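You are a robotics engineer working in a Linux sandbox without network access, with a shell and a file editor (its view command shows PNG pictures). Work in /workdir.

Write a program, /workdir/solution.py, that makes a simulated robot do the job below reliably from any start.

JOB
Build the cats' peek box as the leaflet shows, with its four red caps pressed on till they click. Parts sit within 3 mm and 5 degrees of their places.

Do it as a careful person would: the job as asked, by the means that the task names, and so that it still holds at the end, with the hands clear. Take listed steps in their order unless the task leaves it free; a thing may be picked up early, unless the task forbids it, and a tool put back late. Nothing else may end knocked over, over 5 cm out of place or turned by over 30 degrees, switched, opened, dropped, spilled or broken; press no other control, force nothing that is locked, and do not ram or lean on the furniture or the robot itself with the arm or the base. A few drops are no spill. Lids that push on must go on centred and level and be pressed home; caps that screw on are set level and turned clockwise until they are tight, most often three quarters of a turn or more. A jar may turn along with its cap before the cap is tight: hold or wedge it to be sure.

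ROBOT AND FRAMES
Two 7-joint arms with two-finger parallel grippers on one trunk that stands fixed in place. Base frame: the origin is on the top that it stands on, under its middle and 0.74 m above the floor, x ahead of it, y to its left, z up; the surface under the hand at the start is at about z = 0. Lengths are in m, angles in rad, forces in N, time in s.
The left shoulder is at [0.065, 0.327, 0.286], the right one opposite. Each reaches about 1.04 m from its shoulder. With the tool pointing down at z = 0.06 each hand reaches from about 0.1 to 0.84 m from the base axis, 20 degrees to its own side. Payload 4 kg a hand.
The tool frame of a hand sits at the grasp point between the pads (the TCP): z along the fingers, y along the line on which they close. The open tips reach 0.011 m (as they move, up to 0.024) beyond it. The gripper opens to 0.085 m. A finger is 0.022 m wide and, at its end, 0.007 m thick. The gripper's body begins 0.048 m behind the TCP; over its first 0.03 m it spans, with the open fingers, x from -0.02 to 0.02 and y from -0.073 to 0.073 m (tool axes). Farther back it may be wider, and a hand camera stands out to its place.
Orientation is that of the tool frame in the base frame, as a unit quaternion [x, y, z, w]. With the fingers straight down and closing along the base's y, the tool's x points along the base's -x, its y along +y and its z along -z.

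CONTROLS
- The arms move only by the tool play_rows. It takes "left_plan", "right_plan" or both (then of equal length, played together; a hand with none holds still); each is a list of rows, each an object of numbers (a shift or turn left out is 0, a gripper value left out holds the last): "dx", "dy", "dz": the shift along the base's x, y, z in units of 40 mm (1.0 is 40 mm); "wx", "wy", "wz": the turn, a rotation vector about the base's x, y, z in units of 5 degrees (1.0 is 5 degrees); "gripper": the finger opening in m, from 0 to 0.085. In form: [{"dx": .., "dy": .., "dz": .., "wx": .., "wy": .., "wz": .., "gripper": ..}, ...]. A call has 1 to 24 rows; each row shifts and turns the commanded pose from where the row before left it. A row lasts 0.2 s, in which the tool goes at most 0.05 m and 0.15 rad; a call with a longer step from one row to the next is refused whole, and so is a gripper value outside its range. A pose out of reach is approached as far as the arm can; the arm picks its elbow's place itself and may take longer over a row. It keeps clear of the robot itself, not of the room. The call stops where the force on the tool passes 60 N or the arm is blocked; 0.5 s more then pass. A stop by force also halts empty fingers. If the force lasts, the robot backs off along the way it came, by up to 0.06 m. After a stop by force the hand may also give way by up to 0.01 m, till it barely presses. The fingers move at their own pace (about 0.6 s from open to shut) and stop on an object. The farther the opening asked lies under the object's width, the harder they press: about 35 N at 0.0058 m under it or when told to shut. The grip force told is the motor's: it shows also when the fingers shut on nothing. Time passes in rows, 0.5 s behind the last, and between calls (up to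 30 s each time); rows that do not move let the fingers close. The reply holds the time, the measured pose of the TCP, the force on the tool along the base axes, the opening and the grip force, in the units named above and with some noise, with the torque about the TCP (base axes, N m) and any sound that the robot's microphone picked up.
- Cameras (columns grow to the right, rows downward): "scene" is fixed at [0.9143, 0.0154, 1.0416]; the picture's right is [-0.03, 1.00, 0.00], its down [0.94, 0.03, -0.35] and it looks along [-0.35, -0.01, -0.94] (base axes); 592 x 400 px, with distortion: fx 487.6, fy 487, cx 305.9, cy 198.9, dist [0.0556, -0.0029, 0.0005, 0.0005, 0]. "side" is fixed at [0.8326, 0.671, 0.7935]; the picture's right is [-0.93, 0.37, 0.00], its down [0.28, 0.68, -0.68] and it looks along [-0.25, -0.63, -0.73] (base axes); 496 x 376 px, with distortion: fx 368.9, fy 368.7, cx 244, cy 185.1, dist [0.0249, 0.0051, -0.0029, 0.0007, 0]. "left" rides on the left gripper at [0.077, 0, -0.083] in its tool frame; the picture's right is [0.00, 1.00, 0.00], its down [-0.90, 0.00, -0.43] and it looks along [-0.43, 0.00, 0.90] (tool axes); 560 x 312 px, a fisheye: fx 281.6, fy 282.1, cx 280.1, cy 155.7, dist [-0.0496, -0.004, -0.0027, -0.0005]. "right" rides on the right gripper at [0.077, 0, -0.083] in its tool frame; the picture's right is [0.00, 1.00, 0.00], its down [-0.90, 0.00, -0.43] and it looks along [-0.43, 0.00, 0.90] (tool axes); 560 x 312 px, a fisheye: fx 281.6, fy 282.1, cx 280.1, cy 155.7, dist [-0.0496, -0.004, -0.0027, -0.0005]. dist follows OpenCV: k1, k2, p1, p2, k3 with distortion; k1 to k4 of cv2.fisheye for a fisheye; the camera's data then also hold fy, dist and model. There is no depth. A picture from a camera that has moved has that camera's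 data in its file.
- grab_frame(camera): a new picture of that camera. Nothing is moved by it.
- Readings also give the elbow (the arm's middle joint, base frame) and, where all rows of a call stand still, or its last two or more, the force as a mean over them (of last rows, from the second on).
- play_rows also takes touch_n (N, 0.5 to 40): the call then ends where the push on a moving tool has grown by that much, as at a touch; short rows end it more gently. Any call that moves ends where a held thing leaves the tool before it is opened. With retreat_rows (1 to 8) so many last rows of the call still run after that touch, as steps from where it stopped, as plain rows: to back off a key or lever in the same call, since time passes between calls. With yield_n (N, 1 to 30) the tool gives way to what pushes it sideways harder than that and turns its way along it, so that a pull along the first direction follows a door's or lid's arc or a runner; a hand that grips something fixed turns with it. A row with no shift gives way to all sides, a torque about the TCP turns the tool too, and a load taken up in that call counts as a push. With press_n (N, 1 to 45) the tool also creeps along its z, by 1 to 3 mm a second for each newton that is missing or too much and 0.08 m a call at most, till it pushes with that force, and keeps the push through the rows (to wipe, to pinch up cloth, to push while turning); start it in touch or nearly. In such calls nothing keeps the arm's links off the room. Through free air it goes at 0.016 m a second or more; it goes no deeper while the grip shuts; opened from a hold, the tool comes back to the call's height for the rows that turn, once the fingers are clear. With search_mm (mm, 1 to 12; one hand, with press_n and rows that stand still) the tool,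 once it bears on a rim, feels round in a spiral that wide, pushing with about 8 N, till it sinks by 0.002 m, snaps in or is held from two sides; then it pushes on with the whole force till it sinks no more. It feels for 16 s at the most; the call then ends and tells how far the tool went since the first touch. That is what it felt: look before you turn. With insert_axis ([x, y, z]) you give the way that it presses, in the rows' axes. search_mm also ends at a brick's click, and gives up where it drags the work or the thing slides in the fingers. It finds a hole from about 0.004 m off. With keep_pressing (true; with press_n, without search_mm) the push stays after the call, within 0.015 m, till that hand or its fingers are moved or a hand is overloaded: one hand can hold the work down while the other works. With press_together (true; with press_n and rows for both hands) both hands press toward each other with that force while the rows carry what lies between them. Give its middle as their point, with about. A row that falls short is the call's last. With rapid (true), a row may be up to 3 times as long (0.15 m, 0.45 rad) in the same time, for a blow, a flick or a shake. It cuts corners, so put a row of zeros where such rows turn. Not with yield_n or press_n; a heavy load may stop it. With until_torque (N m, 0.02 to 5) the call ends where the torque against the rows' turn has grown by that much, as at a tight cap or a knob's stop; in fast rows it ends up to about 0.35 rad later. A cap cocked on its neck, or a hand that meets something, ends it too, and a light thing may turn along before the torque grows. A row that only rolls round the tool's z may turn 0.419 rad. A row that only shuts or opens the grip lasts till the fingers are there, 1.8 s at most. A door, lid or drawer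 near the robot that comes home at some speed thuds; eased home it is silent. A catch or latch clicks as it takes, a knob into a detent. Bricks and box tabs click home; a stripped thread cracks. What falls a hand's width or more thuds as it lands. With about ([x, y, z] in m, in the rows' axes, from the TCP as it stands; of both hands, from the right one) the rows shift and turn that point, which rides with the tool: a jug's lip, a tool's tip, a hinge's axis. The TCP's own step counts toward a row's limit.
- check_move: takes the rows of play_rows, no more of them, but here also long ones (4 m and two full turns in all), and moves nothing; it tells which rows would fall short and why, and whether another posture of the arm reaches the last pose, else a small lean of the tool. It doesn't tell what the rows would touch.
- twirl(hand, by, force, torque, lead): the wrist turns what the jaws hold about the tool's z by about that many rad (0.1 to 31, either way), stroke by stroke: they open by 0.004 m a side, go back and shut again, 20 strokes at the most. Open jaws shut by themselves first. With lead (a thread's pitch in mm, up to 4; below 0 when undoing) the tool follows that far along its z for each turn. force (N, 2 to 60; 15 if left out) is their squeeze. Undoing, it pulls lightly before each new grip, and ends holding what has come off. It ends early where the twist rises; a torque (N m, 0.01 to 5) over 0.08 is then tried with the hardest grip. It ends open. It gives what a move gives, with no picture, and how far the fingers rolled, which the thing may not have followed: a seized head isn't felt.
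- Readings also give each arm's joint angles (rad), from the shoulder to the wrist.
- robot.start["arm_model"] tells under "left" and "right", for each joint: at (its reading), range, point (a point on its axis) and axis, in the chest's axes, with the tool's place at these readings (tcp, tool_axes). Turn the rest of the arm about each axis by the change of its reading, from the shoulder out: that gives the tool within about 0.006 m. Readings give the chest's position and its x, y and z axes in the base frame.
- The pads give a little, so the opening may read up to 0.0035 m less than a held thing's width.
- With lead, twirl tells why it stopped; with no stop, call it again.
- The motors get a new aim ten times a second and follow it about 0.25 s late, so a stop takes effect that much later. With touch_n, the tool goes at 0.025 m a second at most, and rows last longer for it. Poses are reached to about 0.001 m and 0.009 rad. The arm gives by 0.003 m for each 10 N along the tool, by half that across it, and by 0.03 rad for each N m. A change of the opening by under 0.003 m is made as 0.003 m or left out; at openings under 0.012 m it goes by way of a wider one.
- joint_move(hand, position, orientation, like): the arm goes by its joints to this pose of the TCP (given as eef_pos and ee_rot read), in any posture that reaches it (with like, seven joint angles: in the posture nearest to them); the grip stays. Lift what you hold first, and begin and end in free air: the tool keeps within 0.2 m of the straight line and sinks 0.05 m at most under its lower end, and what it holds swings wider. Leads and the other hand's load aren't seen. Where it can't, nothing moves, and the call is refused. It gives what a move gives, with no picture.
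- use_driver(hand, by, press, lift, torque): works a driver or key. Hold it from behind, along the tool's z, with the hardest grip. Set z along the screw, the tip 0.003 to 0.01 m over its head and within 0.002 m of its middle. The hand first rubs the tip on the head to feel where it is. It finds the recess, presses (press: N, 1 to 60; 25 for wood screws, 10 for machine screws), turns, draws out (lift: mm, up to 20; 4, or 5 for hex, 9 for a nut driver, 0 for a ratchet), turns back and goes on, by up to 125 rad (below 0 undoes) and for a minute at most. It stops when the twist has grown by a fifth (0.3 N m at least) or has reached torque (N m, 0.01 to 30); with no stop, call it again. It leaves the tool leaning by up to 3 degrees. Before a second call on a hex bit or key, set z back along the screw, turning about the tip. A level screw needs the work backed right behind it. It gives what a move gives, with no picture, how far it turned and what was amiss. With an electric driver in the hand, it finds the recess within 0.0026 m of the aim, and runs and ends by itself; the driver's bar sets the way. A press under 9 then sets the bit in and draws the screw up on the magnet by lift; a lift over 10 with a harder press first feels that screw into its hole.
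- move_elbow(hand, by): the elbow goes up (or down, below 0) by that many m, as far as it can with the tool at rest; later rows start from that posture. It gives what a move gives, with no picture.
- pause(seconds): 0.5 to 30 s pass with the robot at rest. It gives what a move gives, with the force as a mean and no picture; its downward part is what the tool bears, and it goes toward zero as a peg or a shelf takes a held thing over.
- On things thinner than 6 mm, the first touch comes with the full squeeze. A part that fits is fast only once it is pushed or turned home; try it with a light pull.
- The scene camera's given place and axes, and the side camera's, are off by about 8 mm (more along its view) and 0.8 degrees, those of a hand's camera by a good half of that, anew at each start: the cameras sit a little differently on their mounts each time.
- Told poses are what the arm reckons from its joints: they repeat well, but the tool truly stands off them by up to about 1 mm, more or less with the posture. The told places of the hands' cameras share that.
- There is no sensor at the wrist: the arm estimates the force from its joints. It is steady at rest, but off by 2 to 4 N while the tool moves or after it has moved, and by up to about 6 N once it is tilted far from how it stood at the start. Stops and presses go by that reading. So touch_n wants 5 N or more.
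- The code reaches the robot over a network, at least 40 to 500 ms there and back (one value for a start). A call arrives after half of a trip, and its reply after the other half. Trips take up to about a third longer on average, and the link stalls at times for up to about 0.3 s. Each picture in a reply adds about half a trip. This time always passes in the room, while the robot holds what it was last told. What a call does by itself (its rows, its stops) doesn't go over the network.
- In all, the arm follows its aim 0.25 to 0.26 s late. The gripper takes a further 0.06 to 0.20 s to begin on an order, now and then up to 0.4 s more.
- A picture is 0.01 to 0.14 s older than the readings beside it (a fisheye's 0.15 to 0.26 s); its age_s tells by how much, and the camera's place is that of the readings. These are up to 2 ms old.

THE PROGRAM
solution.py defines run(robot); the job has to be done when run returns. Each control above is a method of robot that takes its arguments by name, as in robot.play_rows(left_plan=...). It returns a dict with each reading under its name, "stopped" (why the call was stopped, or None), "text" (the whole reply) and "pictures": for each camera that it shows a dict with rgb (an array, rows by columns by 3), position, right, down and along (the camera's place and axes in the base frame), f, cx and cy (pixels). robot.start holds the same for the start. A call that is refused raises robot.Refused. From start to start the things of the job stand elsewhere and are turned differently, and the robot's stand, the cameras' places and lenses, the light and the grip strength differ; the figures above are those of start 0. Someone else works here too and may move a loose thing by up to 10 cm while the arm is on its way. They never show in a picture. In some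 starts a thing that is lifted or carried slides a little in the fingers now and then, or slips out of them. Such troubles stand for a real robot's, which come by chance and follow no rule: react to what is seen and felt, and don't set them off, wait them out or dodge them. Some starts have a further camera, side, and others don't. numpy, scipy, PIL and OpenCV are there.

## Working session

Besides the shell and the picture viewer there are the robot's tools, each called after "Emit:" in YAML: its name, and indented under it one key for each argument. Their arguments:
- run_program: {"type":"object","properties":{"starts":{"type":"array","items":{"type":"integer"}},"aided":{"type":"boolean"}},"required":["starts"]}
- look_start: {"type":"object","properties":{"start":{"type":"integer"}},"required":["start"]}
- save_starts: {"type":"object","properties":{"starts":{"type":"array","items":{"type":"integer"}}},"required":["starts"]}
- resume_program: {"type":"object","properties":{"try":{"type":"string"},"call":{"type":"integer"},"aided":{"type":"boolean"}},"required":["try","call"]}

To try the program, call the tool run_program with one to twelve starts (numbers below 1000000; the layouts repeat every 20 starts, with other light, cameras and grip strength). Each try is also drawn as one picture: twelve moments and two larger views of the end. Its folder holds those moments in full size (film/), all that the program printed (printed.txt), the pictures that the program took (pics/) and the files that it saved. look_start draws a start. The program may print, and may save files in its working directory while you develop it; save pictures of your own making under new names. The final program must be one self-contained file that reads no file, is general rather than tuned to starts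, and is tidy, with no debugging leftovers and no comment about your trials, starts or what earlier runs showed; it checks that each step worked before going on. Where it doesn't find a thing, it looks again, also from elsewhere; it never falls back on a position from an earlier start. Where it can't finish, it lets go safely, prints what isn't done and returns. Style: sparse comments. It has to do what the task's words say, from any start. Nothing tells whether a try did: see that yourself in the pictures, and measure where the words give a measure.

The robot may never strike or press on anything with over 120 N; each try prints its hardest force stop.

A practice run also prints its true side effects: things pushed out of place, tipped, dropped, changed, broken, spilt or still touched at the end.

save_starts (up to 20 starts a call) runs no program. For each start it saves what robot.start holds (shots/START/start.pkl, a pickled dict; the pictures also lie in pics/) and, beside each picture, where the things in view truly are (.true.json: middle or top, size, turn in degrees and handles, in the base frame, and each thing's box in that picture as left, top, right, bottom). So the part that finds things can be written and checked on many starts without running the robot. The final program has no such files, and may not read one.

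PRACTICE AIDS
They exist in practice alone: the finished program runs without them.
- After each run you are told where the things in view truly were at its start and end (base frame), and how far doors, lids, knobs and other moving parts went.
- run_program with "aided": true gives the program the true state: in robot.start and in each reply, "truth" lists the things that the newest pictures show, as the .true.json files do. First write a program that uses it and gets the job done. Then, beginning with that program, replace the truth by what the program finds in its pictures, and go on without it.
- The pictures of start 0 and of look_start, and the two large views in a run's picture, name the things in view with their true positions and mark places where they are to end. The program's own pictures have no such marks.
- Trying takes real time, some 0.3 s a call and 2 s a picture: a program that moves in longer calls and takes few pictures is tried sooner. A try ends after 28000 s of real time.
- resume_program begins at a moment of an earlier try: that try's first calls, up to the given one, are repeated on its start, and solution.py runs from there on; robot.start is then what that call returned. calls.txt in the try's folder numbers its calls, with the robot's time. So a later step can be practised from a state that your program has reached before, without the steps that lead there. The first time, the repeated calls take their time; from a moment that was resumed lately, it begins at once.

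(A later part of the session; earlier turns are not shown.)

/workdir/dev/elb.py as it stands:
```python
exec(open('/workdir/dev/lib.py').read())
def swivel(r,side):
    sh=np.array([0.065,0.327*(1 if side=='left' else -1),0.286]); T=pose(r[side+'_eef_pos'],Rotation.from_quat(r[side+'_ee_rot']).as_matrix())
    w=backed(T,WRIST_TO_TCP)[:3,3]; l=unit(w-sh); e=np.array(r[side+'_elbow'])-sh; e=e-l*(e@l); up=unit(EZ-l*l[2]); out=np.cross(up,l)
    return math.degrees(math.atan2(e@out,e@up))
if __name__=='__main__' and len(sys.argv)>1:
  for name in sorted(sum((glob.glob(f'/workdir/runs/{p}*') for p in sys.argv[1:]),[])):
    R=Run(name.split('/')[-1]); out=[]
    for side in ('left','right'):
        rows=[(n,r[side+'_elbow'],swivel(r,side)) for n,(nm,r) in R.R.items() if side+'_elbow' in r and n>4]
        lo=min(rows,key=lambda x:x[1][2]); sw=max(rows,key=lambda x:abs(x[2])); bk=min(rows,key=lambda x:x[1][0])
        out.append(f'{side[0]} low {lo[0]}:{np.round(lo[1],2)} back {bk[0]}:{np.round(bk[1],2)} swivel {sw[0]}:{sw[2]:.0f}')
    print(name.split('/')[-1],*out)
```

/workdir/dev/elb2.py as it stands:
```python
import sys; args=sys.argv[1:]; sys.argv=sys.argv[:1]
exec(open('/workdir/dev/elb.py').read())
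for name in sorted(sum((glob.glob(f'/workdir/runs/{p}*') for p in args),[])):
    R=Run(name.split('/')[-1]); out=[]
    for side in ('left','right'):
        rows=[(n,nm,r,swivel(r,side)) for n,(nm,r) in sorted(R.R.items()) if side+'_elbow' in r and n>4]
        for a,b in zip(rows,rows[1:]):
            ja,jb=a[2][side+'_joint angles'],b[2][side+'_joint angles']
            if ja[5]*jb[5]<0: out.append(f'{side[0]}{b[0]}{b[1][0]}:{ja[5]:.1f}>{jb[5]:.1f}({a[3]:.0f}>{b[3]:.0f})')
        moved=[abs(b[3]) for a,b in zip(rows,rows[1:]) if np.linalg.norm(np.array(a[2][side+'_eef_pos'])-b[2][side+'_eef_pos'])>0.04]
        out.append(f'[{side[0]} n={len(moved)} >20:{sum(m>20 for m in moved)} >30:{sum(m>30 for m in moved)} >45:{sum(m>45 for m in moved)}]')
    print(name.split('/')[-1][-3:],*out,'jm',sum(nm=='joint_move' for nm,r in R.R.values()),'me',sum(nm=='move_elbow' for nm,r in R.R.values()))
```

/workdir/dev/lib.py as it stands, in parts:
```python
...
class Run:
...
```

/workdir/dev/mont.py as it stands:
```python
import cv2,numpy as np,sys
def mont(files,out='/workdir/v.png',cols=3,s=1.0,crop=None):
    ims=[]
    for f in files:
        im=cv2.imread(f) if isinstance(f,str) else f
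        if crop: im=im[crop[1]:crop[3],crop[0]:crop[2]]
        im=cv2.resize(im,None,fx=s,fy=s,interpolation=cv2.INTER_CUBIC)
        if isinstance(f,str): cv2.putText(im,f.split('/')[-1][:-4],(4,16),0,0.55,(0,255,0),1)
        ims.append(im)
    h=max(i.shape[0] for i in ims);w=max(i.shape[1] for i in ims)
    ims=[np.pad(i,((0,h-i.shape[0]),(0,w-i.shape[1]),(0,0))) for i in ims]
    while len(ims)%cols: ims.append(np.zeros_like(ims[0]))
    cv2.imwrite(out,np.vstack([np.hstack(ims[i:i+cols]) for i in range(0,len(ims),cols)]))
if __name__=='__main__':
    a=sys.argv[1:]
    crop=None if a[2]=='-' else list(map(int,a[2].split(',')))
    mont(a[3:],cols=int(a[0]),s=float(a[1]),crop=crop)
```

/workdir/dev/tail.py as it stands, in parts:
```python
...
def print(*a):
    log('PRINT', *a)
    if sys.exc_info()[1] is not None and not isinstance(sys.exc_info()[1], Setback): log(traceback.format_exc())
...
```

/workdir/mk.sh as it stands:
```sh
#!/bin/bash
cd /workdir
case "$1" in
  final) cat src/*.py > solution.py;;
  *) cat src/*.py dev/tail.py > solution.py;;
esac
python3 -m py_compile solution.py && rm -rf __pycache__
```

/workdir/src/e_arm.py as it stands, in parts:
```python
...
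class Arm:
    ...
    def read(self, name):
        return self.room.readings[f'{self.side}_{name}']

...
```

Emit:
resume_program:
  try: "038_start350"
  call: 206
  aided: true

```text
start 350: the program ran to its end; ended at 793 s after 154 calls; force stops 0; side effects: none; picture: runs/042_start350/film.png
truly, at the start (base frame, m): corner post middle [0.585, -0.322, 0.052], turned -169.0 degrees; corner post middle [0.635, -0.239, 0.053], turned 90.0 degrees; corner post middle [0.602, -0.367, 0.042], turned -103.0 degrees; corner post middle [0.635, -0.107, 0.053], turned 180.0 degrees; long wall middle [0.455, 0.355, 0.038], turned 90.0 degrees; short wall middle [0.555, 0.355, 0.039], turned 90.0 degrees; long wall middle [0.405, 0.355, 0.038], turned 90.0 degrees; short wall middle [0.505, 0.355, 0.039], turned 90.0 degrees; long divider middle [0.655, 0.355, 0.04], turned 90.0 degrees; short divider middle [0.605, 0.355, 0.041], turned 90.0 degrees; peek box lid middle [0.465, -0.205, 0.033], turned 90.0 degrees; post cap middle [0.687, -0.12, 0.02], turned 57.0 degrees; post cap middle [0.482, 0.235, 0.02], turned -149.0 degrees; post cap middle [0.67, 0.076, 0.02], turned 137.0 degrees; post cap middle [0.648, 0.17, 0.02], turned 90.0 degrees; peek box leaflet middle [0.199, -0.046, 0.133], turned 81.0 degrees
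truly, at the end (base frame, m): corner post middle [0.585, -0.322, 0.052], turned -169.0 degrees; corner post middle [0.635, -0.239, 0.053], turned 90.0 degrees; corner post middle [0.602, -0.367, 0.042], turned -103.0 degrees; corner post middle [0.635, -0.107, 0.053], turned 180.0 degrees; long wall middle [0.455, 0.355, 0.038], turned 90.0 degrees; short wall middle [0.555, 0.355, 0.039], turned 90.0 degrees; long wall middle [0.405, 0.355, 0.038], turned 90.0 degrees; short wall middle [0.505, 0.355, 0.039], turned 90.0 degrees; long divider middle [0.5, 0.08, 0.052], turned 90.0 degrees; short divider middle [0.5, 0.08, 0.053], turned -180.0 degrees; peek box lid middle [0.465, -0.205, 0.033], turned 90.0 degrees; post cap middle [0.687, -0.12, 0.02], turned 57.0 degrees; post cap middle [0.482, 0.235, 0.02], turned -149.0 degrees; post cap middle [0.67, 0.076, 0.02], turned 137.0 degrees; post cap middle [0.648, 0.17, 0.02], turned 90.0 degrees; tea towel middle [0.75, -0.702, 0.142], its own corners [[0.917, -0.815, 0.14], [0.915, -0.811, 0.142], [0.908, -0.812, 0.143], [0.904, -0.812, 0.146]], 27% lying open
```

```bash
cd /workdir; grep -v "lower\|gauge" runs/042_start350/log.txt | cut -c1-200; python dev/elb.py 042; python dev/elb2.py 042
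```

```text
[0 0] == add long divider #1
[1 464]     move_elbow {'hand': 'left', 'by': 0.048655374030412646} [0.213, 0.256, 0.6709]
[8 478] inspect long divider True +2 0.73 12 [501  80  22] z[-0.27  0.    0.96] yaw-90 true[-0.3 -0.2  0.4] yaw90.0 tilt16 #2
[8 478] PLAN long divider 0.06 [501  80  22] z[-0.27  0.    0.96] yaw-90 seat [ 0.  0. 12.] right [-20   0  67] z[ 0.  0. -1.] yaw180 lean 16 0 cpu 0.9 #3
[10 492]     joint_move
[21 517] take right err [-0.01  0.39  0.32 -0.15 -0.15 -0.09] true[-0.6 -0.7  0.3] yaw90.0 tilt16
[22 519]    width 0.0048 34.8 [-0.6, -0.1, 2.3]
[37 540] THREAD long divider 4 tries 1
[43 555] register 0.84 [ 0.1  0.8 -0.2 -0. ]
[43 555] sits long divider True [ 0.1  0.7  0.5  0.2 -0.6  0. ] misfit 1.1 [  0.8 309.3] lead 3 true[-0.8  0.7 -0.6] yaw90.0 tilt0 #7
[43 555] == add short divider #8
[53 575] cand short divider [] #9
[53 575] inspect short divider False +3 0.14 6 [ 326 -284   44] z[-0.    0.71  0.71] yaw90 true[-29.9 -36.9 -62.4] yaw-92.0 tilt90 #10
[53 575] PRINT Setback: lost a short divider
[53 575] == review  #11
[66 604] register 0.82 [-0.4 -0.  -0.2  0.1]
[66 604] sits long divider True [ 0.1  0.3 -0.1  0.2 -0.1 -0. ] misfit 0.5 [  0.71 639.72] lead 4 true[-0.4  0.7 -0.4] yaw90.0 tilt0 #12
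[66 604] == hunt short divider #13
[80 632] cand short divider [((0.67), [296, -300, 3])] #14
[80 632] cand short divider [((0.67), [296, -300, 3]), ((0.67), [296, -300, 3])] #15
[80 632] inspect short divider True +0 0.67 43 [ 327 -301    3] z[-1.    0.03 -0.  ] yaw88 true[-0.1  0.9  0. ] yaw-92.0 tilt90 #16
[80 632] == add short divider #17
[91 666] cand short divider [((0.67), [296, -300, 3]), ((0.67), [296, -300, 3])] #18
[91 666] inspect short divider True +3 0.67 40 [ 327 -301    3] z[-1.    0.03 -0.  ] yaw88 true[-0.2  0.9 -0.1] yaw-92.0 tilt90 #19
[91 666] PLAN short divider 6.06 [ 327 -301    3] z[-1.    0.03 -0.  ] yaw88 seat [ 0.  0. 12.] left [  0 -20  30] z[0. 1. 0.] yaw0 right [-54   0  66] z[ 0.26  0.   -0.97] yaw180 lean 0 15 cpu 0.7 #2
[100 693] take left err [-0.4   0.16 -1.85  0.24 -0.29  0.05] true[-0.2  0.3  0.7] yaw-92.0 tilt90
[101 695]    width 0.0414 36.4 [-0.4, 1.7, 3.3]
[102 696] == hand_over  #21
[112 716] take right err [-0.8  -1.34 -0.18 -0.33 -0.15  0.17] true[-0.3  0.   0.1] yaw9.0 tilt45
[113 718]    width 0.0048 34.9 [1.3, -0.5, 1.4]
[134 756] THREAD short divider 61 tries 1
[139 764] THREAD short divider 30 tries 1
[144 772] THREAD short divider 4 tries 1
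[148 776] register 0.84 [-0.2  0.1 -0.2 -0.1]
[148 776] sits short divider True [-0.3 -0.2 -0.  -0.1  0.1 -0. ] misfit 0.4 [  0.81 266.63] lead 3 true[-0.2 -0.2  0.4] yaw-180.0 tilt0 #29
[154 793] PRINT The peek box is built.
[154 793] END cpu 39 MB 248
042_start350 l low 100:[ 0.18 -0.04  0.46] back 28:[0.04 0.34 0.71] swivel 113:38 r low 38:[ 0.33 -0.13  0.53] back 89:[ 0.1  -0.32  0.7 ] swivel 6:58
350 l114p:-0.0>0.0(38>37) [l n=13 >20:4 >30:1 >45:0] r10j:-1.7>1.4(58>-6) [r n=25 >20:1 >30:1 >45:1] jm 1 me 1
```

```bash
cd /workdir && ./mk.sh; grep -nE "PRINT|stopped|False|tries [2-9]" runs/038_start356/log.txt | cut -c1-200 | head -40
```

```text
86:[202 451]     play_rows stopped in row 7 (right hand): touch
98:[217 467] THREAD post 12 tries 3
99:[218 470]     play_rows stopped in row 5 (right hand): touch
185:[386 781]     play_rows stopped in row 6 (left hand): touch
191:[392 788] PRINT Setback: a part of the box looks out of place
196:[407 818] sits post False [ 0.9  1.5 -1.5  1.2 -0.4  0.7] misfit 2.6 [  0.12 413.51] lead -22 true[-134.7    0.6    0.2] yaw-90.0 tilt0 #85
197:[407 818] sits post False [ 0.2 -1.1 -2.2 -0.6 -0.5 -3.5] misfit 3.1 [  0.2  199.42] lead 0 true[-33.8 -58.1 -34. ] yaw-68.0 tilt90 #86
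202:[417 848] inspect post False +3 0.2 -3 [430  89  15] z[0. 0. 1.] yaw-0 true[-33.8 -58.1 -34. ] yaw-68.0 tilt90 #91
204:[431 884] inspect post False +3 0.2 2 [565 282  15] z[0. 0. 1.] yaw180 true[-134.7    0.6    0.2] yaw-90.0 tilt0 #93
219:[553 1187] PRINT Setback: the long wall has to be laid down and taken anew
221:[557 1198]     play_rows stopped in row 8 (left hand): touch
297:[746 1562]     play_rows stopped in row 5 (left hand): touch
325:[794 1645]     play_rows stopped in row 5 (left hand): touch
355:[848 1740]     play_rows stopped in row 5 (left hand): touch
383:[890 1805]     play_rows stopped in row 6 (left hand): touch
405:[926 1876]     play_rows stopped in row 3 (left hand): the held thing left the tool
406:[926 1876] PRINT Setback: lost a lid
408:[928 1877]     play_rows stopped in row 2 (left hand): the held thing left the tool
464:[1045 2122]     play_rows stopped in row 14 (left hand): touch
465:[1045 2122]    press at [ 0.6  0.3 22. ] [-0.7, 0.9, 3.4] stopped in row 14 (left hand): the force on the tool changed
485:[1080 2193]     play_rows stopped in row 14 (left hand): touch
486:[1080 2193]    press at [ 0.5 -0.4 21.8] [-0.7, 0.1, 2.1] stopped in row 14 (left hand): the force on the tool changed
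506:[1113 2256]     play_rows stopped in row 14 (left hand): touch
507:[1113 2256]    press at [ 0.4  0.3 21.9] [-1.2, -0.1, 1.8] stopped in row 14 (left hand): the force on the tool changed
527:[1144 2309]     play_rows stopped in row 15 (left hand): touch
528:[1144 2309]    press at [ 0.5 -0.8 21.7] [-0.2, 1.0, 1.1] stopped in row 15 (left hand): the force on the tool changed
533:[1153 2333] PRINT The peek box is built.
```

```bash
cd /workdir && sed -n 168,222p runs/038_start356/log.txt | cut -c1-230; python - <<'EOF'
exec(open('/workdir/dev/lib.py').read())
R=Run('038_start356')
for n in range(376,394):
    nm,r=R.R[n]
    if nm=='play_rows': print(n,r.get('clock'),r.get('left_eef_pos'),r.get('left_contact_force'),r.get('left_grip_width'), [ (t['name'][:6],[int(c*1000) for c in t['centre']],t.get('tilt')) for t in (r.get('truth') or []) if 'corner' in t['name'] or 'long wall' in t['name']])
EOF
```

```text
[369 751]       lower 66.0 [0. 0.] [ 0.2  0.4 66.7  0.1 -0.  -0.1] [-0.5, 0.1, -1.2]
[371 751] gauge [0.82 0.59 0.75] inhand [-0.1 -0.  -0.4  0.2  0.1  0.1] floor [ 0.3 -0.   0.1 -0. ] obs [ 0.5 -0.4 -0.7] err [ 0.   0.5 66.8  0.1  0.  -0.1] #75
[371 751] THREAD long wall 73 tries 1
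[372 754]       lower 64.0 [0. 0.] [ 0.  -0.5 63.6  0.1  0.  -0.1] [-0.6, 2.0, -0.5]
[373 756]       lower 60.5 [0. 0.] [-0.2  0.4 60.5  0.1  0.  -0.1] [-0.4, 1.4, -0.3]
[374 758]       lower 51.0 [0. 0.] [-0.3 -0.3 50.9 -0.1  0.1  0.2] [0.2, 1.0, -0.1]
[376 758] gauge [0.81 0.68 0.75] inhand [ 0.1 -0.  -0.4  0.2  0.2  0.1] floor [-0.4  0.1  0.1  0.2] obs [ 0.9 -0.1 -0.8] err [ 0.  -0.2 50.7 -0.3  0.   0. ] #76
[377 762]       lower 37.0 [0. 0.] [-0.9 -0.1 37.3 -0.3  0.3  0.3] [-2.8, 1.1, 0.9]
[379 762] register 0.67 [-3.   5.5 -0.1 -0.4]
[379 762] gauge [0.76 0.71 0.68] inhand [-0.1 -0.2 -0.8  0.3 -0.1  0.1] floor [-3.1  5.5 -0.1 -0.4] obs [ 0.5  0.8 -0.2] err [ 1.8 -6.  37.2  0.1 -0.2  0.6] #77
[380 768]       lower 23.0 [0. 0.] [ 0.7  0.  22.9 -0.  -0.3  0. ] [0.0, -1.0, 0.4]
[382 768] register 0.69 [-0.   0.2  0.1 -0.1]
[382 768] gauge [0.81 0.66 0.69] inhand [-0.1 -0.2 -0.8  0.4 -0.2  0.1] floor [-0.   0.2  0.2 -0.1] obs [ 0.6  0.6 -1. ] err [ 1.1 -0.3 23.1  0.2 -0.   0.1] #78
[383 774]       lower 9.0 [0. 0.] [ 0.   0.   9.5  0.2 -0.1 -0.4] [-0.1, 1.0, -0.1]
[385 774] register 0.66 [-0.2  0.  -0.4  0. ]
[385 774] gauge [0.8  0.67 0.66] inhand [-0.2 -0.1 -0.7  0.3 -0.2  0.1] floor [-0.2 -0.  -0.4  0. ] obs [ 0.7  0.1 -0.8] err [ 0.1  0.1  9.7  0.2  0.  -0.4] #79
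[385 774] THREAD long wall 58 tries 1
[386 781]     play_rows stopped in row 6 (left hand): touch
[386 781]       lower -1.8 [0. 0.] [-0.1  0.4  0.2  0.   0.   0.1] [-0.6, 0.2, 0.5]
[388 781] register 0.66 [0.2 0.  0.  0. ]
[388 781] gauge [0.8  0.73 0.66] inhand [ 0.5 -0.  -1.1  0.3 -0.2  0.1] floor [ 0.3  0.  -0.  -0. ] obs [ 0.6  0.1 -0.5] err [-0.4 -0.3  0.6 -0.   0.   0.1] #80
[392 788] register 0.68 [ 0.   0.2 -0.   0.1]
[392 788] sits long wall True [-0.3 -0.8  0.4 -0.3 -0.2  0.1] misfit 1.3 [  0.81 228.92] lead 195 true[-0.1  0.  -0.5] yaw-90.0 tilt0 #81
[392 788] PRINT Setback: a part of the box looks out of place
[392 788] == review  #82
[407 818] register 0.65 [0.1 0.1 0.1 0. ]
[407 818] sits long wall True [-0.1 -0.4  0.1  0.1 -0.   0.1] misfit 0.5 [  0.87 443.81] lead 308 true[-0.3 -0.1 -0.7] yaw-90.0 tilt0 #83
[407 818] sits post True [-0.1 -0.4 -0.1 -0.2  0.   0.3] misfit 0.5 [  0.74 344.77] lead 21 true[-0.7 -0.1  0.1] yaw-90.0 tilt0 #84
[407 818] sits post False [ 0.9  1.5 -1.5  1.2 -0.4  0.7] misfit 2.6 [  0.12 413.51] lead -22 true[-134.7    0.6    0.2] yaw-90.0 tilt0 #85
[407 818] sits post False [ 0.2 -1.1 -2.2 -0.6 -0.5 -3.5] misfit 3.1 [  0.2  199.42] lead 0 true[-33.8 -58.1 -34. ] yaw-68.0 tilt90 #86
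[407 818] sits post True [-0.1  0.   0.   0.2 -0.3  0.2] misfit 0.7 [  0.7  334.93] lead 23 true[-0.8 -0.4  0. ] yaw90.0 tilt0 #87
[407 818] sits short divider True [ 0.5  0.1 -0.2 -0.1 -0.3 -0.1] misfit 0.7 [  0.77 385.31] lead 10 true[0.7 0.2 0.3] yaw180.0 tilt0 #88
[407 818] sits long divider True [ 0.6  0.2  0.   0.  -0.4  0. ] misfit 0.6 [  0.78 601.01] lead 9 true[-0.3  0.2 -0.7] yaw-90.0 tilt0 #89
[417 848] cand post [] #90
[417 848] inspect post False +3 0.2 -3 [430  89  15] z[0. 0. 1.] yaw-0 true[-33.8 -58.1 -34. ] yaw-68.0 tilt90 #91
[431 884] cand post [] #92
[431 884] inspect post False +3 0.2 2 [565 282  15] z[0. 0. 1.] yaw180 true[-134.7    0.6    0.2] yaw-90.0 tilt0 #93
[431 884] == hunt post #94
[444 913] cand post [((0.71), [683, 195, 23]), ((0.71), [683, 195, 23])] #95
[450 934] inspect post True +2 0.75 16 [666 233  23] z[ 0.42 -0.91  0.  ] yaw25 true[-0.4  0.5 -0.2] yaw25.0 tilt90 #96
[463 962] cand post [] #97
[478 1002] cand post [] #98
[493 1044] cand post [] #99
[507 1079] cand post [((0.77), [397, 30, 23]), ((0.62), [401, 32, 23])] #100
[520 1114] inspect post True +4 0.74 24 [436  46  23] z[-0.93 -0.37  0.  ] yaw-68 true[-0.6  0.6  0.1] yaw-68.0 tilt90 #101
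[520 1114] == add post #102
[535 1151] inspect post True +4 0.74 19 [666 233  23] z[ 0.42 -0.91  0.  ] yaw25 true[-0.4  0.7  0. ] yaw25.0 tilt90 #103
[546 1175] inspect post True +3 0.76 16 [436  46  23] z[-0.93 -0.38  0.  ] yaw-68 true[-0.6  0.8 -0.1] yaw-68.0 tilt90 #104
[546 1175] PLAN long wall NO SEAT 0.0500005280669117 [430 186  83] z[-0. -0. -1.] yaw90 true[-0.3 -0.1 -0.7] yaw-90.0 tilt0 #105
[551 1184] take left err [ 0.02 -0.31 -0.36  0.   -0.01  0.33] true[ 0.3  0.3 -0.7] yaw-90.0 tilt0
[552 1186]    width 0.0048 36.6 [-0.8, 1.8, 0.1]
[553 1187] PRINT Setback: the long wall has to be laid down and taken anew
[553 1187] == set_down  #106
[557 1198]     play_rows stopped in row 8 (left hand): touch
[559 1201] == review  #107
377 762.5 [0.4324, 0.1493, 0.1264] [-2.8, 1.1, 0.9] 0.0048 [('corner', [563, 88, 57], 0), ('corner', [683, 195, 23], 90), ('corner', [396, 31, 23], 90), ('corner', [430, 283, 57], 0), ('long w', [455, 455, 38], 0), ('long w', [432, 179, 92], 1)]
380 768.5 [0.431, 0.1553, 0.1121] [0.0, -1.0, 0.4] 0.0048 [('corner', [563, 88, 57], 0), ('corner', [683, 195, 23], 90), ('corner', [396, 31, 23], 90), ('corner', [430, 283, 57], 0), ('long w', [455, 455, 38], 0), ('long w', [431, 185, 78], 1)]
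383 774.5 [0.4297, 0.1556, 0.0985] [-0.1, 1.0, -0.1] 0.0048 [('corner', [563, 88, 57], 0), ('corner', [683, 195, 23], 90), ('corner', [396, 31, 23], 90), ('corner', [430, 283, 57], 0), ('long w', [455, 455, 38], 0), ('long w', [430, 186, 64], 1)]
386 780.6 [0.4297, 0.1559, 0.0891] [-0.6, 0.2, 0.5] 0.0048 [('corner', [563, 88, 57], 0), ('corner', [683, 195, 23], 90), ('corner', [396, 31, 23], 90), ('corner', [430, 283, 57], 0), ('long w', [455, 455, 38], 0), ('long w', [430, 186, 54], 1)]
389 785.9 [0.4296, 0.1559, 0.0891] [-0.7, 0.3, 0.1] 0.0308 [('corner', [563, 88, 57], 0), ('corner', [683, 195, 23], 90), ('corner', [396, 31, 23], 90), ('corner', [430, 283, 57], 0), ('long w', [455, 455, 38], 0), ('long w', [430, 186, 54], 0)]
390 787.7 [0.4299, 0.1567, 0.1397] [-0.9, 1.6, -3.4] 0.0308 [('corner', [563, 88, 57], 0), ('corner', [683, 195, 23], 90), ('corner', [396, 31, 23], 90), ('corner', [430, 283, 57], 0), ('long w', [455, 455, 38], 0), ('long w', [430, 186, 54], 0)]
```

```bash
cd /workdir && ./mk.sh && awk 'length>120{print FILENAME": "FNR}' src/*.py
```

```text
(no output)
```

Emit:
run_program:
  starts: [360,361,362,363,364,365,366,367,368,369]
  aided: true

```text
start 360: the program ran to its end; ended at 1302 s after 764 calls; force stops 0; side effects: none; picture: runs/043_start360/film.png
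truly, at the start (base frame, m): corner post middle [0.635, -0.305, 0.053], turned -180.0 degrees; corner post middle [0.635, -0.239, 0.053], turned 90.0 degrees; corner post middle [0.612, -0.367, 0.042], turned -70.0 degrees; corner post middle [0.635, -0.107, 0.053], turned -180.0 degrees; long wall middle [0.455, 0.355, 0.038], turned 90.0 degrees; short wall middle [0.555, 0.355, 0.039], turned 90.0 degrees; long wall middle [0.405, 0.355, 0.038], turned 90.0 degrees; short wall middle [0.505, 0.355, 0.039], turned 90.0 degrees; long divider middle [0.655, 0.355, 0.04], turned 90.0 degrees; short divider middle [0.605, 0.355, 0.041], turned 90.0 degrees; peek box lid middle [0.465, -0.205, 0.033], turned 90.0 degrees; post cap middle [0.648, -0.01, 0.02], turned 90.0 degrees; post cap middle [0.648, 0.05, 0.02], turned 90.0 degrees; post cap middle [0.648, 0.11, 0.02], turned 90.0 degrees; post cap middle [0.648, 0.17, 0.02], turned 90.0 degrees; peek box floor middle [0.5, 0.08, 0.018], turned 90.0 degrees
truly, at the end (base frame, m): corner post middle [0.434, -0.016, 0.057], turned 0.0 degrees; corner post middle [0.434, 0.177, 0.057], turned -90.0 degrees; corner post middle [0.568, 0.177, 0.057], turned -180.0 degrees; corner post middle [0.568, -0.017, 0.057], turned 90.0 degrees; long wall middle [0.434, 0.081, 0.054], turned -90.0 degrees; short wall middle [0.502, 0.177, 0.055], turned 0.0 degrees; long wall middle [0.568, 0.08, 0.054], turned -90.0 degrees; short wall middle [0.502, -0.017, 0.055], turned 0.0 degrees; long divider middle [0.501, 0.08, 0.052], turned 90.0 degrees; short divider middle [0.501, 0.08, 0.053], turned 180.0 degrees; peek box lid middle [0.501, 0.08, 0.099], turned -90.0 degrees; post cap middle [0.434, -0.016, 0.1], turned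 -167.0 degrees; post cap middle [0.434, 0.177, 0.1], turned -172.0 degrees; post cap middle [0.568, -0.017, 0.1], turned 28.0 degrees; post cap middle [0.568, 0.177, 0.1], turned -150.0 degrees; tea towel middle [0.75, -0.701, 0.142], its own corners [[0.917, -0.815, 0.14], [0.915, -0.811, 0.142], [0.909, -0.812, 0.143], [0.904, -0.812, 0.146]], 27% lying open

start 361: the program ran to its end; ended at 1605 s after 873 calls; force stops 0; side effects: none; picture: runs/043_start361/film.png
truly, at the start (base frame, m): corner post middle [0.628, -0.369, 0.042], turned 157.0 degrees; corner post middle [0.595, -0.404, 0.013], turned -159.0 degrees; corner post middle [0.524, -0.404, 0.013], turned 165.0 degrees; corner post middle [0.635, -0.107, 0.053], turned -180.0 degrees; long wall middle [0.455, 0.355, 0.038], turned 90.0 degrees; short wall middle [0.555, 0.355, 0.039], turned 90.0 degrees; long wall middle [0.405, 0.355, 0.038], turned 90.0 degrees; short wall middle [0.505, 0.355, 0.039], turned 90.0 degrees; long divider middle [0.655, 0.355, 0.04], turned 90.0 degrees; short divider middle [0.605, 0.355, 0.041], turned 90.0 degrees; peek box lid middle [0.465, -0.205, 0.033], turned 90.0 degrees; post cap middle [0.648, -0.01, 0.02], turned 90.0 degrees; post cap middle [0.686, -0.125, 0.02], turned 55.0 degrees; post cap middle [0.648, 0.11, 0.02], turned 90.0 degrees; post cap middle [0.691, 0.082, 0.02], turned 68.0 degrees; peek box floor middle [0.5, 0.08, 0.018], turned 90.0 degrees
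truly, at the end (base frame, m): corner post middle [0.434, -0.017, 0.057], turned 0.0 degrees; corner post middle [0.568, 0.177, 0.057], turned -180.0 degrees; corner post middle [0.568, -0.017, 0.057], turned 90.0 degrees; corner post middle [0.433, 0.177, 0.057], turned -91.0 degrees; long wall middle [0.434, 0.08, 0.054], turned -90.0 degrees; short wall middle [0.501, -0.017, 0.055], turned -180.0 degrees; long wall middle [0.568, 0.081, 0.054], turned -90.0 degrees; short wall middle [0.501, 0.177, 0.055], turned 0.0 degrees; long divider middle [0.501, 0.08, 0.052], turned 90.0 degrees; short divider middle [0.501, 0.08, 0.053], turned -180.0 degrees; peek box lid middle [0.5, 0.08, 0.099], turned 90.0 degrees; post cap middle [0.433, 0.177, 0.1], turned -136.0 degrees; post cap middle [0.568, -0.017, 0.1], turned -60.0 degrees; post cap middle [0.568, 0.177, 0.1], turned 9.0 degrees; post cap middle [0.434, -0.017, 0.1], turned -61.0 degrees; tea towel middle [0.75, -0.701, 0.142], its own corners [[0.917, -0.815, 0.14], [0.915, -0.811, 0.142], [0.909, -0.812, 0.143], [0.904, -0.812, 0.146]], 27% lying open

start 362: the program ran to its end; ended at 1583 s after 871 calls; force stops 0; side effects: none; picture: runs/043_start362/film.png
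truly, at the start (base frame, m): corner post middle [0.635, -0.305, 0.053], turned -180.0 degrees; corner post middle [0.635, -0.239, 0.053], turned 90.0 degrees; corner post middle [0.635, -0.173, 0.053], turned 0.0 degrees; corner post middle [0.635, -0.107, 0.053], turned -180.0 degrees; long wall middle [0.455, 0.355, 0.038], turned 90.0 degrees; short wall middle [0.555, 0.355, 0.039], turned 90.0 degrees; long wall middle [0.405, 0.355, 0.038], turned 90.0 degrees; short wall middle [0.505, 0.355, 0.039], turned 90.0 degrees; long divider middle [0.655, 0.355, 0.04], turned 90.0 degrees; short divider middle [0.605, 0.355, 0.041], turned 90.0 degrees; peek box lid middle [0.465, -0.205, 0.033], turned 90.0 degrees; post cap middle [0.711, -0.124, 0.015], turned -93.0 degrees; post cap middle [0.648, 0.05, 0.02], turned 90.0 degrees; post cap middle [0.648, 0.11, 0.02], turned 90.0 degrees; post cap middle [0.712, 0.343, 0.014], turned 132.0 degrees; tea towel middle [0.75, -0.701, 0.142], its own corners [[0.917, -0.815, 0.14], [0.915, -0.811, 0.142], [0.909, -0.812, 0.143], [0.904, -0.812, 0.146]], 27% lying open
truly, at the end (base frame, m): corner post middle [0.57, -0.013, 0.057], turned 91.0 degrees; corner post middle [0.434, 0.18, 0.057], turned -89.0 degrees; corner post middle [0.567, 0.181, 0.057], turned -179.0 degrees; corner post middle [0.436, -0.014, 0.057], turned 1.0 degrees; long wall middle [0.569, 0.084, 0.054], turned -89.0 degrees; short wall middle [0.503, -0.014, 0.055], turned -179.0 degrees; long wall middle [0.435, 0.083, 0.054], turned 90.0 degrees; short wall middle [0.501, 0.181, 0.055], turned -179.0 degrees; long divider middle [0.502, 0.084, 0.052], turned -89.0 degrees; short divider middle [0.502, 0.084, 0.053], turned -179.0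 degrees; peek box lid middle [0.501, 0.083, 0.099], turned 91.0 degrees; post cap middle [0.436, -0.014, 0.1], turned -174.0 degrees; post cap middle [0.57, -0.013, 0.1], turned -160.0 degrees; post cap middle [0.567, 0.181, 0.1], turned 116.0 degrees; post cap middle [0.434, 0.18, 0.1], turned 36.0 degrees; tea towel middle [0.75, -0.701, 0.142], its own corners [[0.917, -0.815, 0.14], [0.915, -0.811, 0.142], [0.909, -0.812, 0.143], [0.904, -0.812, 0.146]], 27% lying open

start 363: the program ran to its end; ended at 1491 s after 800 calls; force stops 0; side effects: none; picture: runs/043_start363/film.png
truly, at the start (base frame, m): corner post middle [0.613, -0.47, 0.042], turned 134.0 degrees; corner post middle [0.679, -0.439, 0.052], turned -148.0 degrees; corner post middle [0.635, -0.273, 0.053], turned 0.0 degrees; corner post middle [0.677, -0.22, 0.052], turned 134.0 degrees; long wall middle [0.455, 0.255, 0.038], turned 90.0 degrees; short wall middle [0.555, 0.255, 0.039], turned 90.0 degrees; long wall middle [0.405, 0.255, 0.038], turned 90.0 degrees; short wall middle [0.505, 0.255, 0.039], turned 90.0 degrees; long divider middle [0.655, 0.255, 0.04], turned 90.0 degrees; short divider middle [0.605, 0.255, 0.041], turned 90.0 degrees; peek box lid middle [0.465, -0.305, 0.033], turned 90.0 degrees; post cap middle [0.648, -0.11, 0.02], turned 90.0 degrees; post cap middle [0.713, -0.028, 0.014], turned 26.0 degrees; post cap middle [0.526, 0.124, 0.02], turned -84.0 degrees; post cap middle [0.648, 0.07, 0.02], turned 90.0 degrees; peek box leaflet middle [0.227, 0.073, 0.133], turned 91.0 degrees
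truly, at the end (base frame, m): corner post middle [0.434, -0.118, 0.057], turned 0.0 degrees; corner post middle [0.567, 0.077, 0.057], turned -180.0 degrees; corner post middle [0.433, 0.076, 0.057], turned -89.0 degrees; corner post middle [0.567, -0.117, 0.057], turned 90.0 degrees; long wall middle [0.433, -0.02, 0.054], turned -90.0 degrees; short wall middle [0.5, -0.118, 0.055], turned 180.0 degrees; long wall middle [0.567, -0.02, 0.054], turned -90.0 degrees; short wall middle [0.5, 0.077, 0.055], turned 0.0 degrees; long divider middle [0.5, -0.02, 0.052], turned 90.0 degrees; short divider middle [0.5, -0.021, 0.053], turned -180.0 degrees; peek box lid middle [0.5, -0.021, 0.099], turned 90.0 degrees; post cap middle [0.433, 0.076, 0.1], turned 77.0 degrees; post cap middle [0.567, -0.117, 0.1], turned -13.0 degrees; post cap middle [0.567, 0.077, 0.1], turned 88.0 degrees; post cap middle [0.434, -0.118, 0.1], turned -14.0 degrees

start 364: the program ran to its end; ended at 1747 s after 941 calls; force stops 0; side effects: none; picture: runs/043_start364/film.png
truly, at the start (base frame, m): corner post middle [0.544, -0.404, 0.013], turned 161.0 degrees; corner post middle [0.635, -0.239, 0.053], turned 90.0 degrees; corner post middle [0.635, -0.173, 0.053], turned 0.0 degrees; corner post middle [0.635, -0.107, 0.053], turned -180.0 degrees; long wall middle [0.455, 0.355, 0.038], turned 90.0 degrees; short wall middle [0.555, 0.355, 0.039], turned 90.0 degrees; long wall middle [0.405, 0.355, 0.038], turned 90.0 degrees; short wall middle [0.505, 0.355, 0.039], turned 90.0 degrees; long divider middle [0.655, 0.355, 0.04], turned 90.0 degrees; short divider middle [0.605, 0.355, 0.041], turned 90.0 degrees; peek box lid middle [0.465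, -0.205, 0.033], turned 90.0 degrees; post cap middle [0.648, -0.01, 0.02], turned 90.0 degrees; post cap middle [0.633, 0.072, 0.02], turned -89.0 degrees; post cap middle [0.648, 0.11, 0.02], turned 90.0 degrees; post cap middle [0.648, 0.17, 0.02], turned 90.0 degrees; peek box leaflet middle [0.238, 0.021, 0.133], turned 88.0 degrees
truly, at the end (base frame, m): corner post middle [0.568, 0.177, 0.057], turned 180.0 degrees; corner post middle [0.434, 0.177, 0.057], turned -89.0 degrees; corner post middle [0.433, -0.017, 0.057], turned 0.0 degrees; corner post middle [0.568, -0.017, 0.057], turned 90.0 degrees; long wall middle [0.568, 0.08, 0.055], turned -90.0 degrees; short wall middle [0.501, -0.017, 0.055], turned 0.0 degrees; long wall middle [0.434, 0.08, 0.055], turned -90.0 degrees; short wall middle [0.501, 0.177, 0.055], turned 180.0 degrees; long divider middle [0.5, 0.08, 0.052], turned 90.0 degrees; short divider middle [0.5, 0.08, 0.053], turned 180.0 degrees; peek box lid middle [0.5, 0.08, 0.099], turned 90.0 degrees; post cap middle [0.433, -0.017, 0.1], turned 116.0 degrees; post cap middle [0.568, 0.177, 0.1], turned -80.0 degrees; post cap middle [0.434, 0.177, 0.1], turned -29.0 degrees; post cap middle [0.568, -0.017, 0.1], turned 107.0 degrees; tea towel middle [0.75, -0.701, 0.142], its own corners [[0.917, -0.815, 0.14], [0.915, -0.811, 0.142], [0.909, -0.812, 0.143], [0.904, -0.812, 0.146]], 27% lying open

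start 365: the program ran to its end; ended at 1253 s after 750 calls; force stops 0; side effects: none; picture: runs/043_start365/film.png
truly, at the start (base frame, m): corner post middle [0.572, -0.519, 0.013], turned 164.0 degrees; corner post middle [0.635, -0.339, 0.053], turned 90.0 degrees; corner post middle [0.635, -0.273, 0.053], turned 0.0 degrees; corner post middle [0.593, -0.221, 0.052], turned -97.0 degrees; long wall middle [0.455, 0.255, 0.038], turned 90.0 degrees; short wall middle [0.555, 0.255, 0.039], turned 90.0 degrees; long wall middle [0.405, 0.255, 0.038], turned 90.0 degrees; short wall middle [0.505, 0.255, 0.039], turned 90.0 degrees; long divider middle [0.655, 0.255, 0.04], turned 90.0 degrees; short divider middle [0.605, 0.255, 0.041], turned 90.0 degrees; peek box lid middle [0.465, -0.305, 0.033], turned 90.0 degrees; post cap middle [0.648, -0.11, 0.02], turned 90.0 degrees; post cap middle [0.502, 0.147, 0.02], turned -112.0 degrees; post cap middle [0.648, 0.01, 0.02], turned 90.0 degrees; post cap middle [0.648, 0.07, 0.02], turned 90.0 degrees; peek box floor middle [0.5, -0.02, 0.018], turned 90.0 degrees
truly, at the end (base frame, m): corner post middle [0.568, 0.077, 0.057], turned 180.0 degrees; corner post middle [0.434, 0.077, 0.057], turned -90.0 degrees; corner post middle [0.434, -0.117, 0.057], turned 2.0 degrees; corner post middle [0.568, -0.117, 0.057], turned 90.0 degrees; long wall middle [0.434, -0.021, 0.054], turned 90.0 degrees; short wall middle [0.502, -0.117, 0.055], turned -180.0 degrees; long wall middle [0.568, -0.019, 0.054], turned -90.0 degrees; short wall middle [0.501, 0.077, 0.055], turned 0.0 degrees; long divider middle [0.501, -0.02, 0.052], turned 90.0 degrees; short divider middle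 [0.501, -0.02, 0.053], turned -180.0 degrees; peek box lid middle [0.501, -0.02, 0.099], turned 90.0 degrees; post cap middle [0.568, -0.117, 0.1], turned 106.0 degrees; post cap middle [0.434, -0.117, 0.1], turned -26.0 degrees; post cap middle [0.434, 0.077, 0.1], turned 109.0 degrees; post cap middle [0.568, 0.077, 0.1], turned -32.0 degrees

start 366: the program ran to its end; ended at 2189 s after 995 calls; force stops 0; side effects: none; picture: runs/043_start366/film.png
truly, at the start (base frame, m): corner post middle [0.582, -0.325, 0.042], turned -102.0 degrees; corner post middle [0.693, -0.374, 0.013], turned -174.0 degrees; corner post middle [0.645, -0.37, 0.013], turned -172.0 degrees; corner post middle [0.635, -0.057, 0.053], turned 180.0 degrees; long wall middle [0.455, 0.405, 0.038], turned 90.0 degrees; short wall middle [0.555, 0.405, 0.039], turned 90.0 degrees; long wall middle [0.405, 0.405, 0.038], turned 90.0 degrees; short wall middle [0.505, 0.405, 0.039], turned 90.0 degrees; long divider middle [0.655, 0.405, 0.04], turned 90.0 degrees; short divider middle [0.605, 0.405, 0.041], turned 90.0 degrees; peek box lid middle [0.465, -0.155, 0.033], turned 90.0 degrees; post cap middle [0.648, 0.04, 0.02], turned 90.0 degrees; post cap middle [0.693, 0.138, 0.02], turned -175.0 degrees; post cap middle [0.648, 0.16, 0.02], turned 90.0 degrees; post cap middle [0.713, 0.177, 0.014], turned 2.0 degrees; peek box floor middle [0.5, 0.13, 0.018], turned 90.0 degrees
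truly, at the end (base frame, m): corner post middle [0.435, 0.045, 0.057], turned 11.0 degrees; corner post middle [0.527, 0.262, 0.057], turned -168.0 degrees; corner post middle [0.396, 0.235, 0.057], turned -78.0 degrees; corner post middle [0.567, 0.072, 0.057], turned 103.0 degrees; long wall middle [0.416, 0.14, 0.054], turned -78.0 degrees; short wall middle [0.462, 0.248, 0.055], turned 12.0 degrees; long wall middle [0.547, 0.167, 0.054], turned -78.0 degrees; short wall middle [0.501, 0.058, 0.055], turned 12.0 degrees; long divider middle [0.482, 0.154, 0.052], turned 102.0 degrees; short divider middle [0.482, 0.153, 0.053], turned -169.0 degrees; peek box lid middle [0.482, 0.153, 0.099], turned 102.0 degrees; post cap middle [0.527, 0.262, 0.1], turned 81.0 degrees; post cap middle [0.435, 0.045, 0.1], turned 132.0 degrees; post cap middle [0.396, 0.235, 0.1], turned -95.0 degrees; post cap middle [0.567, 0.072, 0.1], turned -122.0 degrees; tea towel middle [0.75, -0.652, 0.142], its own corners [[0.917, -0.765, 0.14], [0.915, -0.761, 0.142], [0.908, -0.762, 0.143], [0.904, -0.762, 0.146]], 27% lying open

start 367: the program ran to its end; ended at 1199 s after 724 calls; force stops 0; side effects: none; picture: runs/043_start367/film.png
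truly, at the start (base frame, m): corner post middle [0.635, -0.405, 0.053], turned -180.0 degrees; corner post middle [0.655, -0.465, 0.042], turned -95.0 degrees; corner post middle [0.635, -0.273, 0.053], turned 0.0 degrees; corner post middle [0.635, -0.207, 0.053], turned -180.0 degrees; long wall middle [0.455, 0.255, 0.038], turned 90.0 degrees; short wall middle [0.555, 0.255, 0.039], turned 90.0 degrees; long wall middle [0.405, 0.255, 0.038], turned 90.0 degrees; short wall middle [0.505, 0.255, 0.039], turned 90.0 degrees; long divider middle [0.655, 0.255, 0.04], turned 90.0 degrees; short divider middle [0.605, 0.255, 0.041], turned 90.0 degrees; peek box lid middle [0.465, -0.305, 0.033], turned 90.0 degrees; post cap middle [0.648, -0.11, 0.02], turned 90.0 degrees; post cap middle [0.681, -0.023, 0.02], turned -179.0 degrees; post cap middle [0.587, -0.23, 0.02], turned 115.0 degrees; post cap middle [0.648, 0.07, 0.02], turned 90.0 degrees; peek box floor middle [0.5, -0.02, 0.018], turned 90.0 degrees
truly, at the end (base frame, m): corner post middle [0.434, 0.078, 0.057], turned -90.0 degrees; corner post middle [0.568, 0.077, 0.057], turned -180.0 degrees; corner post middle [0.434, -0.117, 0.057], turned -1.0 degrees; corner post middle [0.567, -0.117, 0.057], turned 89.0 degrees; long wall middle [0.434, -0.02, 0.054], turned 90.0 degrees; short wall middle [0.501, 0.077, 0.055], turned 180.0 degrees; long wall middle [0.568, -0.02, 0.054], turned 90.0 degrees; short wall middle [0.501, -0.117, 0.055], turned 0.0 degrees; long divider middle [0.5, -0.02, 0.052], turned -90.0 degrees; short divider middle [0.501, -0.02, 0.053], turned 180.0 degrees; peek box lid middle [0.5, -0.02, 0.099], turned 90.0 degrees; post cap middle [0.434, 0.078, 0.1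], turned -67.0 degrees; post cap middle [0.434, -0.117, 0.1], turned -77.0 degrees; post cap middle [0.567, -0.117, 0.1], turned 55.0 degrees; post cap middle [0.568, 0.077, 0.1], turned 108.0 degrees

start 368: the program ran to its end; ended at 1275 s after 739 calls; force stops 0; side effects: none; picture: runs/043_start368/film.png
truly, at the start (base frame, m): corner post middle [0.568, -0.406, 0.013], turned -16.0 degrees; corner post middle [0.628, -0.371, 0.042], turned 86.0 degrees; corner post middle [0.635, -0.173, 0.053], turned 0.0 degrees; corner post middle [0.635, -0.107, 0.053], turned 180.0 degrees; long wall middle [0.455, 0.355, 0.038], turned 90.0 degrees; short wall middle [0.555, 0.355, 0.039], turned 90.0 degrees; long wall middle [0.405, 0.355, 0.038], turned 90.0 degrees; short wall middle [0.505, 0.355, 0.039], turned 90.0 degrees; long divider middle [0.655, 0.355, 0.04], turned 90.0 degrees; short divider middle [0.605, 0.355, 0.041], turned 90.0 degrees; peek box lid middle [0.465, -0.205, 0.033], turned 90.0 degrees; post cap middle [0.49, 0.264, 0.02], turned -93.0 degrees; post cap middle [0.648, 0.05, 0.02], turned 90.0 degrees; post cap middle [0.648, 0.11, 0.02], turned 90.0 degrees; post cap middle [0.648, 0.17, 0.02], turned 90.0 degrees; peek box floor middle [0.5, 0.08, 0.018], turned 90.0 degrees
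truly, at the end (base frame, m): corner post middle [0.568, 0.177, 0.057], turned -180.0 degrees; corner post middle [0.434, -0.017, 0.057], turned 0.0 degrees; corner post middle [0.434, 0.177, 0.057], turned -89.0 degrees; corner post middle [0.568, -0.017, 0.057], turned 90.0 degrees; long wall middle [0.434, 0.08, 0.054], turned -90.0 degrees; short wall middle [0.501, -0.017, 0.055], turned -180.0 degrees; long wall middle [0.568, 0.08, 0.054], turned -90.0 degrees; short wall middle [0.502, 0.177, 0.055], turned 0.0 degrees; long divider middle [0.501, 0.08, 0.052], turned 90.0 degrees; short divider middle [0.501, 0.079, 0.053], turned 180.0 degrees; peek box lid middle [0.501, 0.08, 0.099], turned 90.0 degrees; post cap middle [0.434, -0.017, 0.1], turned 78.0 degrees; post cap middle [0.568, -0.017, 0.1], turned -16.0 degrees; post cap middle [0.434, 0.177, 0.1], turned 88.0 degrees; post cap middle [0.568, 0.177, 0.1], turned 69.0 degrees; tea towel middle [0.75, -0.702, 0.142], its own corners [[0.917, -0.815, 0.14], [0.915, -0.811, 0.142], [0.908, -0.812, 0.143], [0.904, -0.812, 0.146]], 27% lying open

start 369: the program ran to its end; ended at 1690 s after 818 calls; force stops 0; side effects: none; picture: runs/043_start369/film.png
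truly, at the start (base frame, m): corner post middle [0.635, -0.405, 0.053], turned 180.0 degrees; corner post middle [0.616, -0.467, 0.042], turned 11.0 degrees; corner post middle [0.561, -0.473, 0.042], turned -44.0 degrees; corner post middle [0.635, -0.207, 0.053], turned 180.0 degrees; long wall middle [0.455, 0.255, 0.038], turned 90.0 degrees; short wall middle [0.555, 0.255, 0.039], turned 90.0 degrees; long wall middle [0.405, 0.255, 0.038], turned 90.0 degrees; short wall middle [0.505, 0.255, 0.039], turned 90.0 degrees; long divider middle [0.655, 0.255, 0.04], turned 90.0 degrees; short divider middle [0.605, 0.255, 0.041], turned 90.0 degrees; peek box lid middle [0.465, -0.305, 0.033], turned 90.0 degrees; post cap middle [0.648, -0.11, 0.02], turned 90.0 degrees; post cap middle [0.626, -0.031, 0.02], turned 6.0 degrees; post cap middle [0.733, 0.213, 0.01], turned -157.0 degrees; post cap middle [0.712, 0.185, 0.014], turned 142.0 degrees; peek box floor middle [0.5, -0.02, 0.018], turned 90.0 degrees
truly, at the end (base frame, m): corner post middle [0.568, 0.078, 0.057], turned -180.0 degrees; corner post middle [0.568, -0.116, 0.057], turned 90.0 degrees; corner post middle [0.434, -0.116, 0.057], turned 0.0 degrees; corner post middle [0.434, 0.078, 0.057], turned -90.0 degrees; long wall middle [0.568, -0.019, 0.054], turned -90.0 degrees; short wall middle [0.501, -0.117, 0.055], turned 180.0 degrees; long wall middle [0.434, -0.019, 0.054], turned 90.0 degrees; short wall middle [0.501, 0.078, 0.055], turned 0.0 degrees; long divider middle [0.501, -0.019, 0.052], turned -90.0 degrees; short divider middle [0.501, -0.019, 0.053], turned 180.0 degrees; peek box lid middle [0.501, -0.019, 0.099], turned -90.0 degrees; post cap middle [0.568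, -0.116, 0.1], turned 103.0 degrees; post cap middle [0.434, 0.078, 0.1], turned 117.0 degrees; post cap middle [0.434, -0.116, 0.1], turned -13.0 degrees; post cap middle [0.568, 0.078, 0.1], turned 13.0 degrees
```

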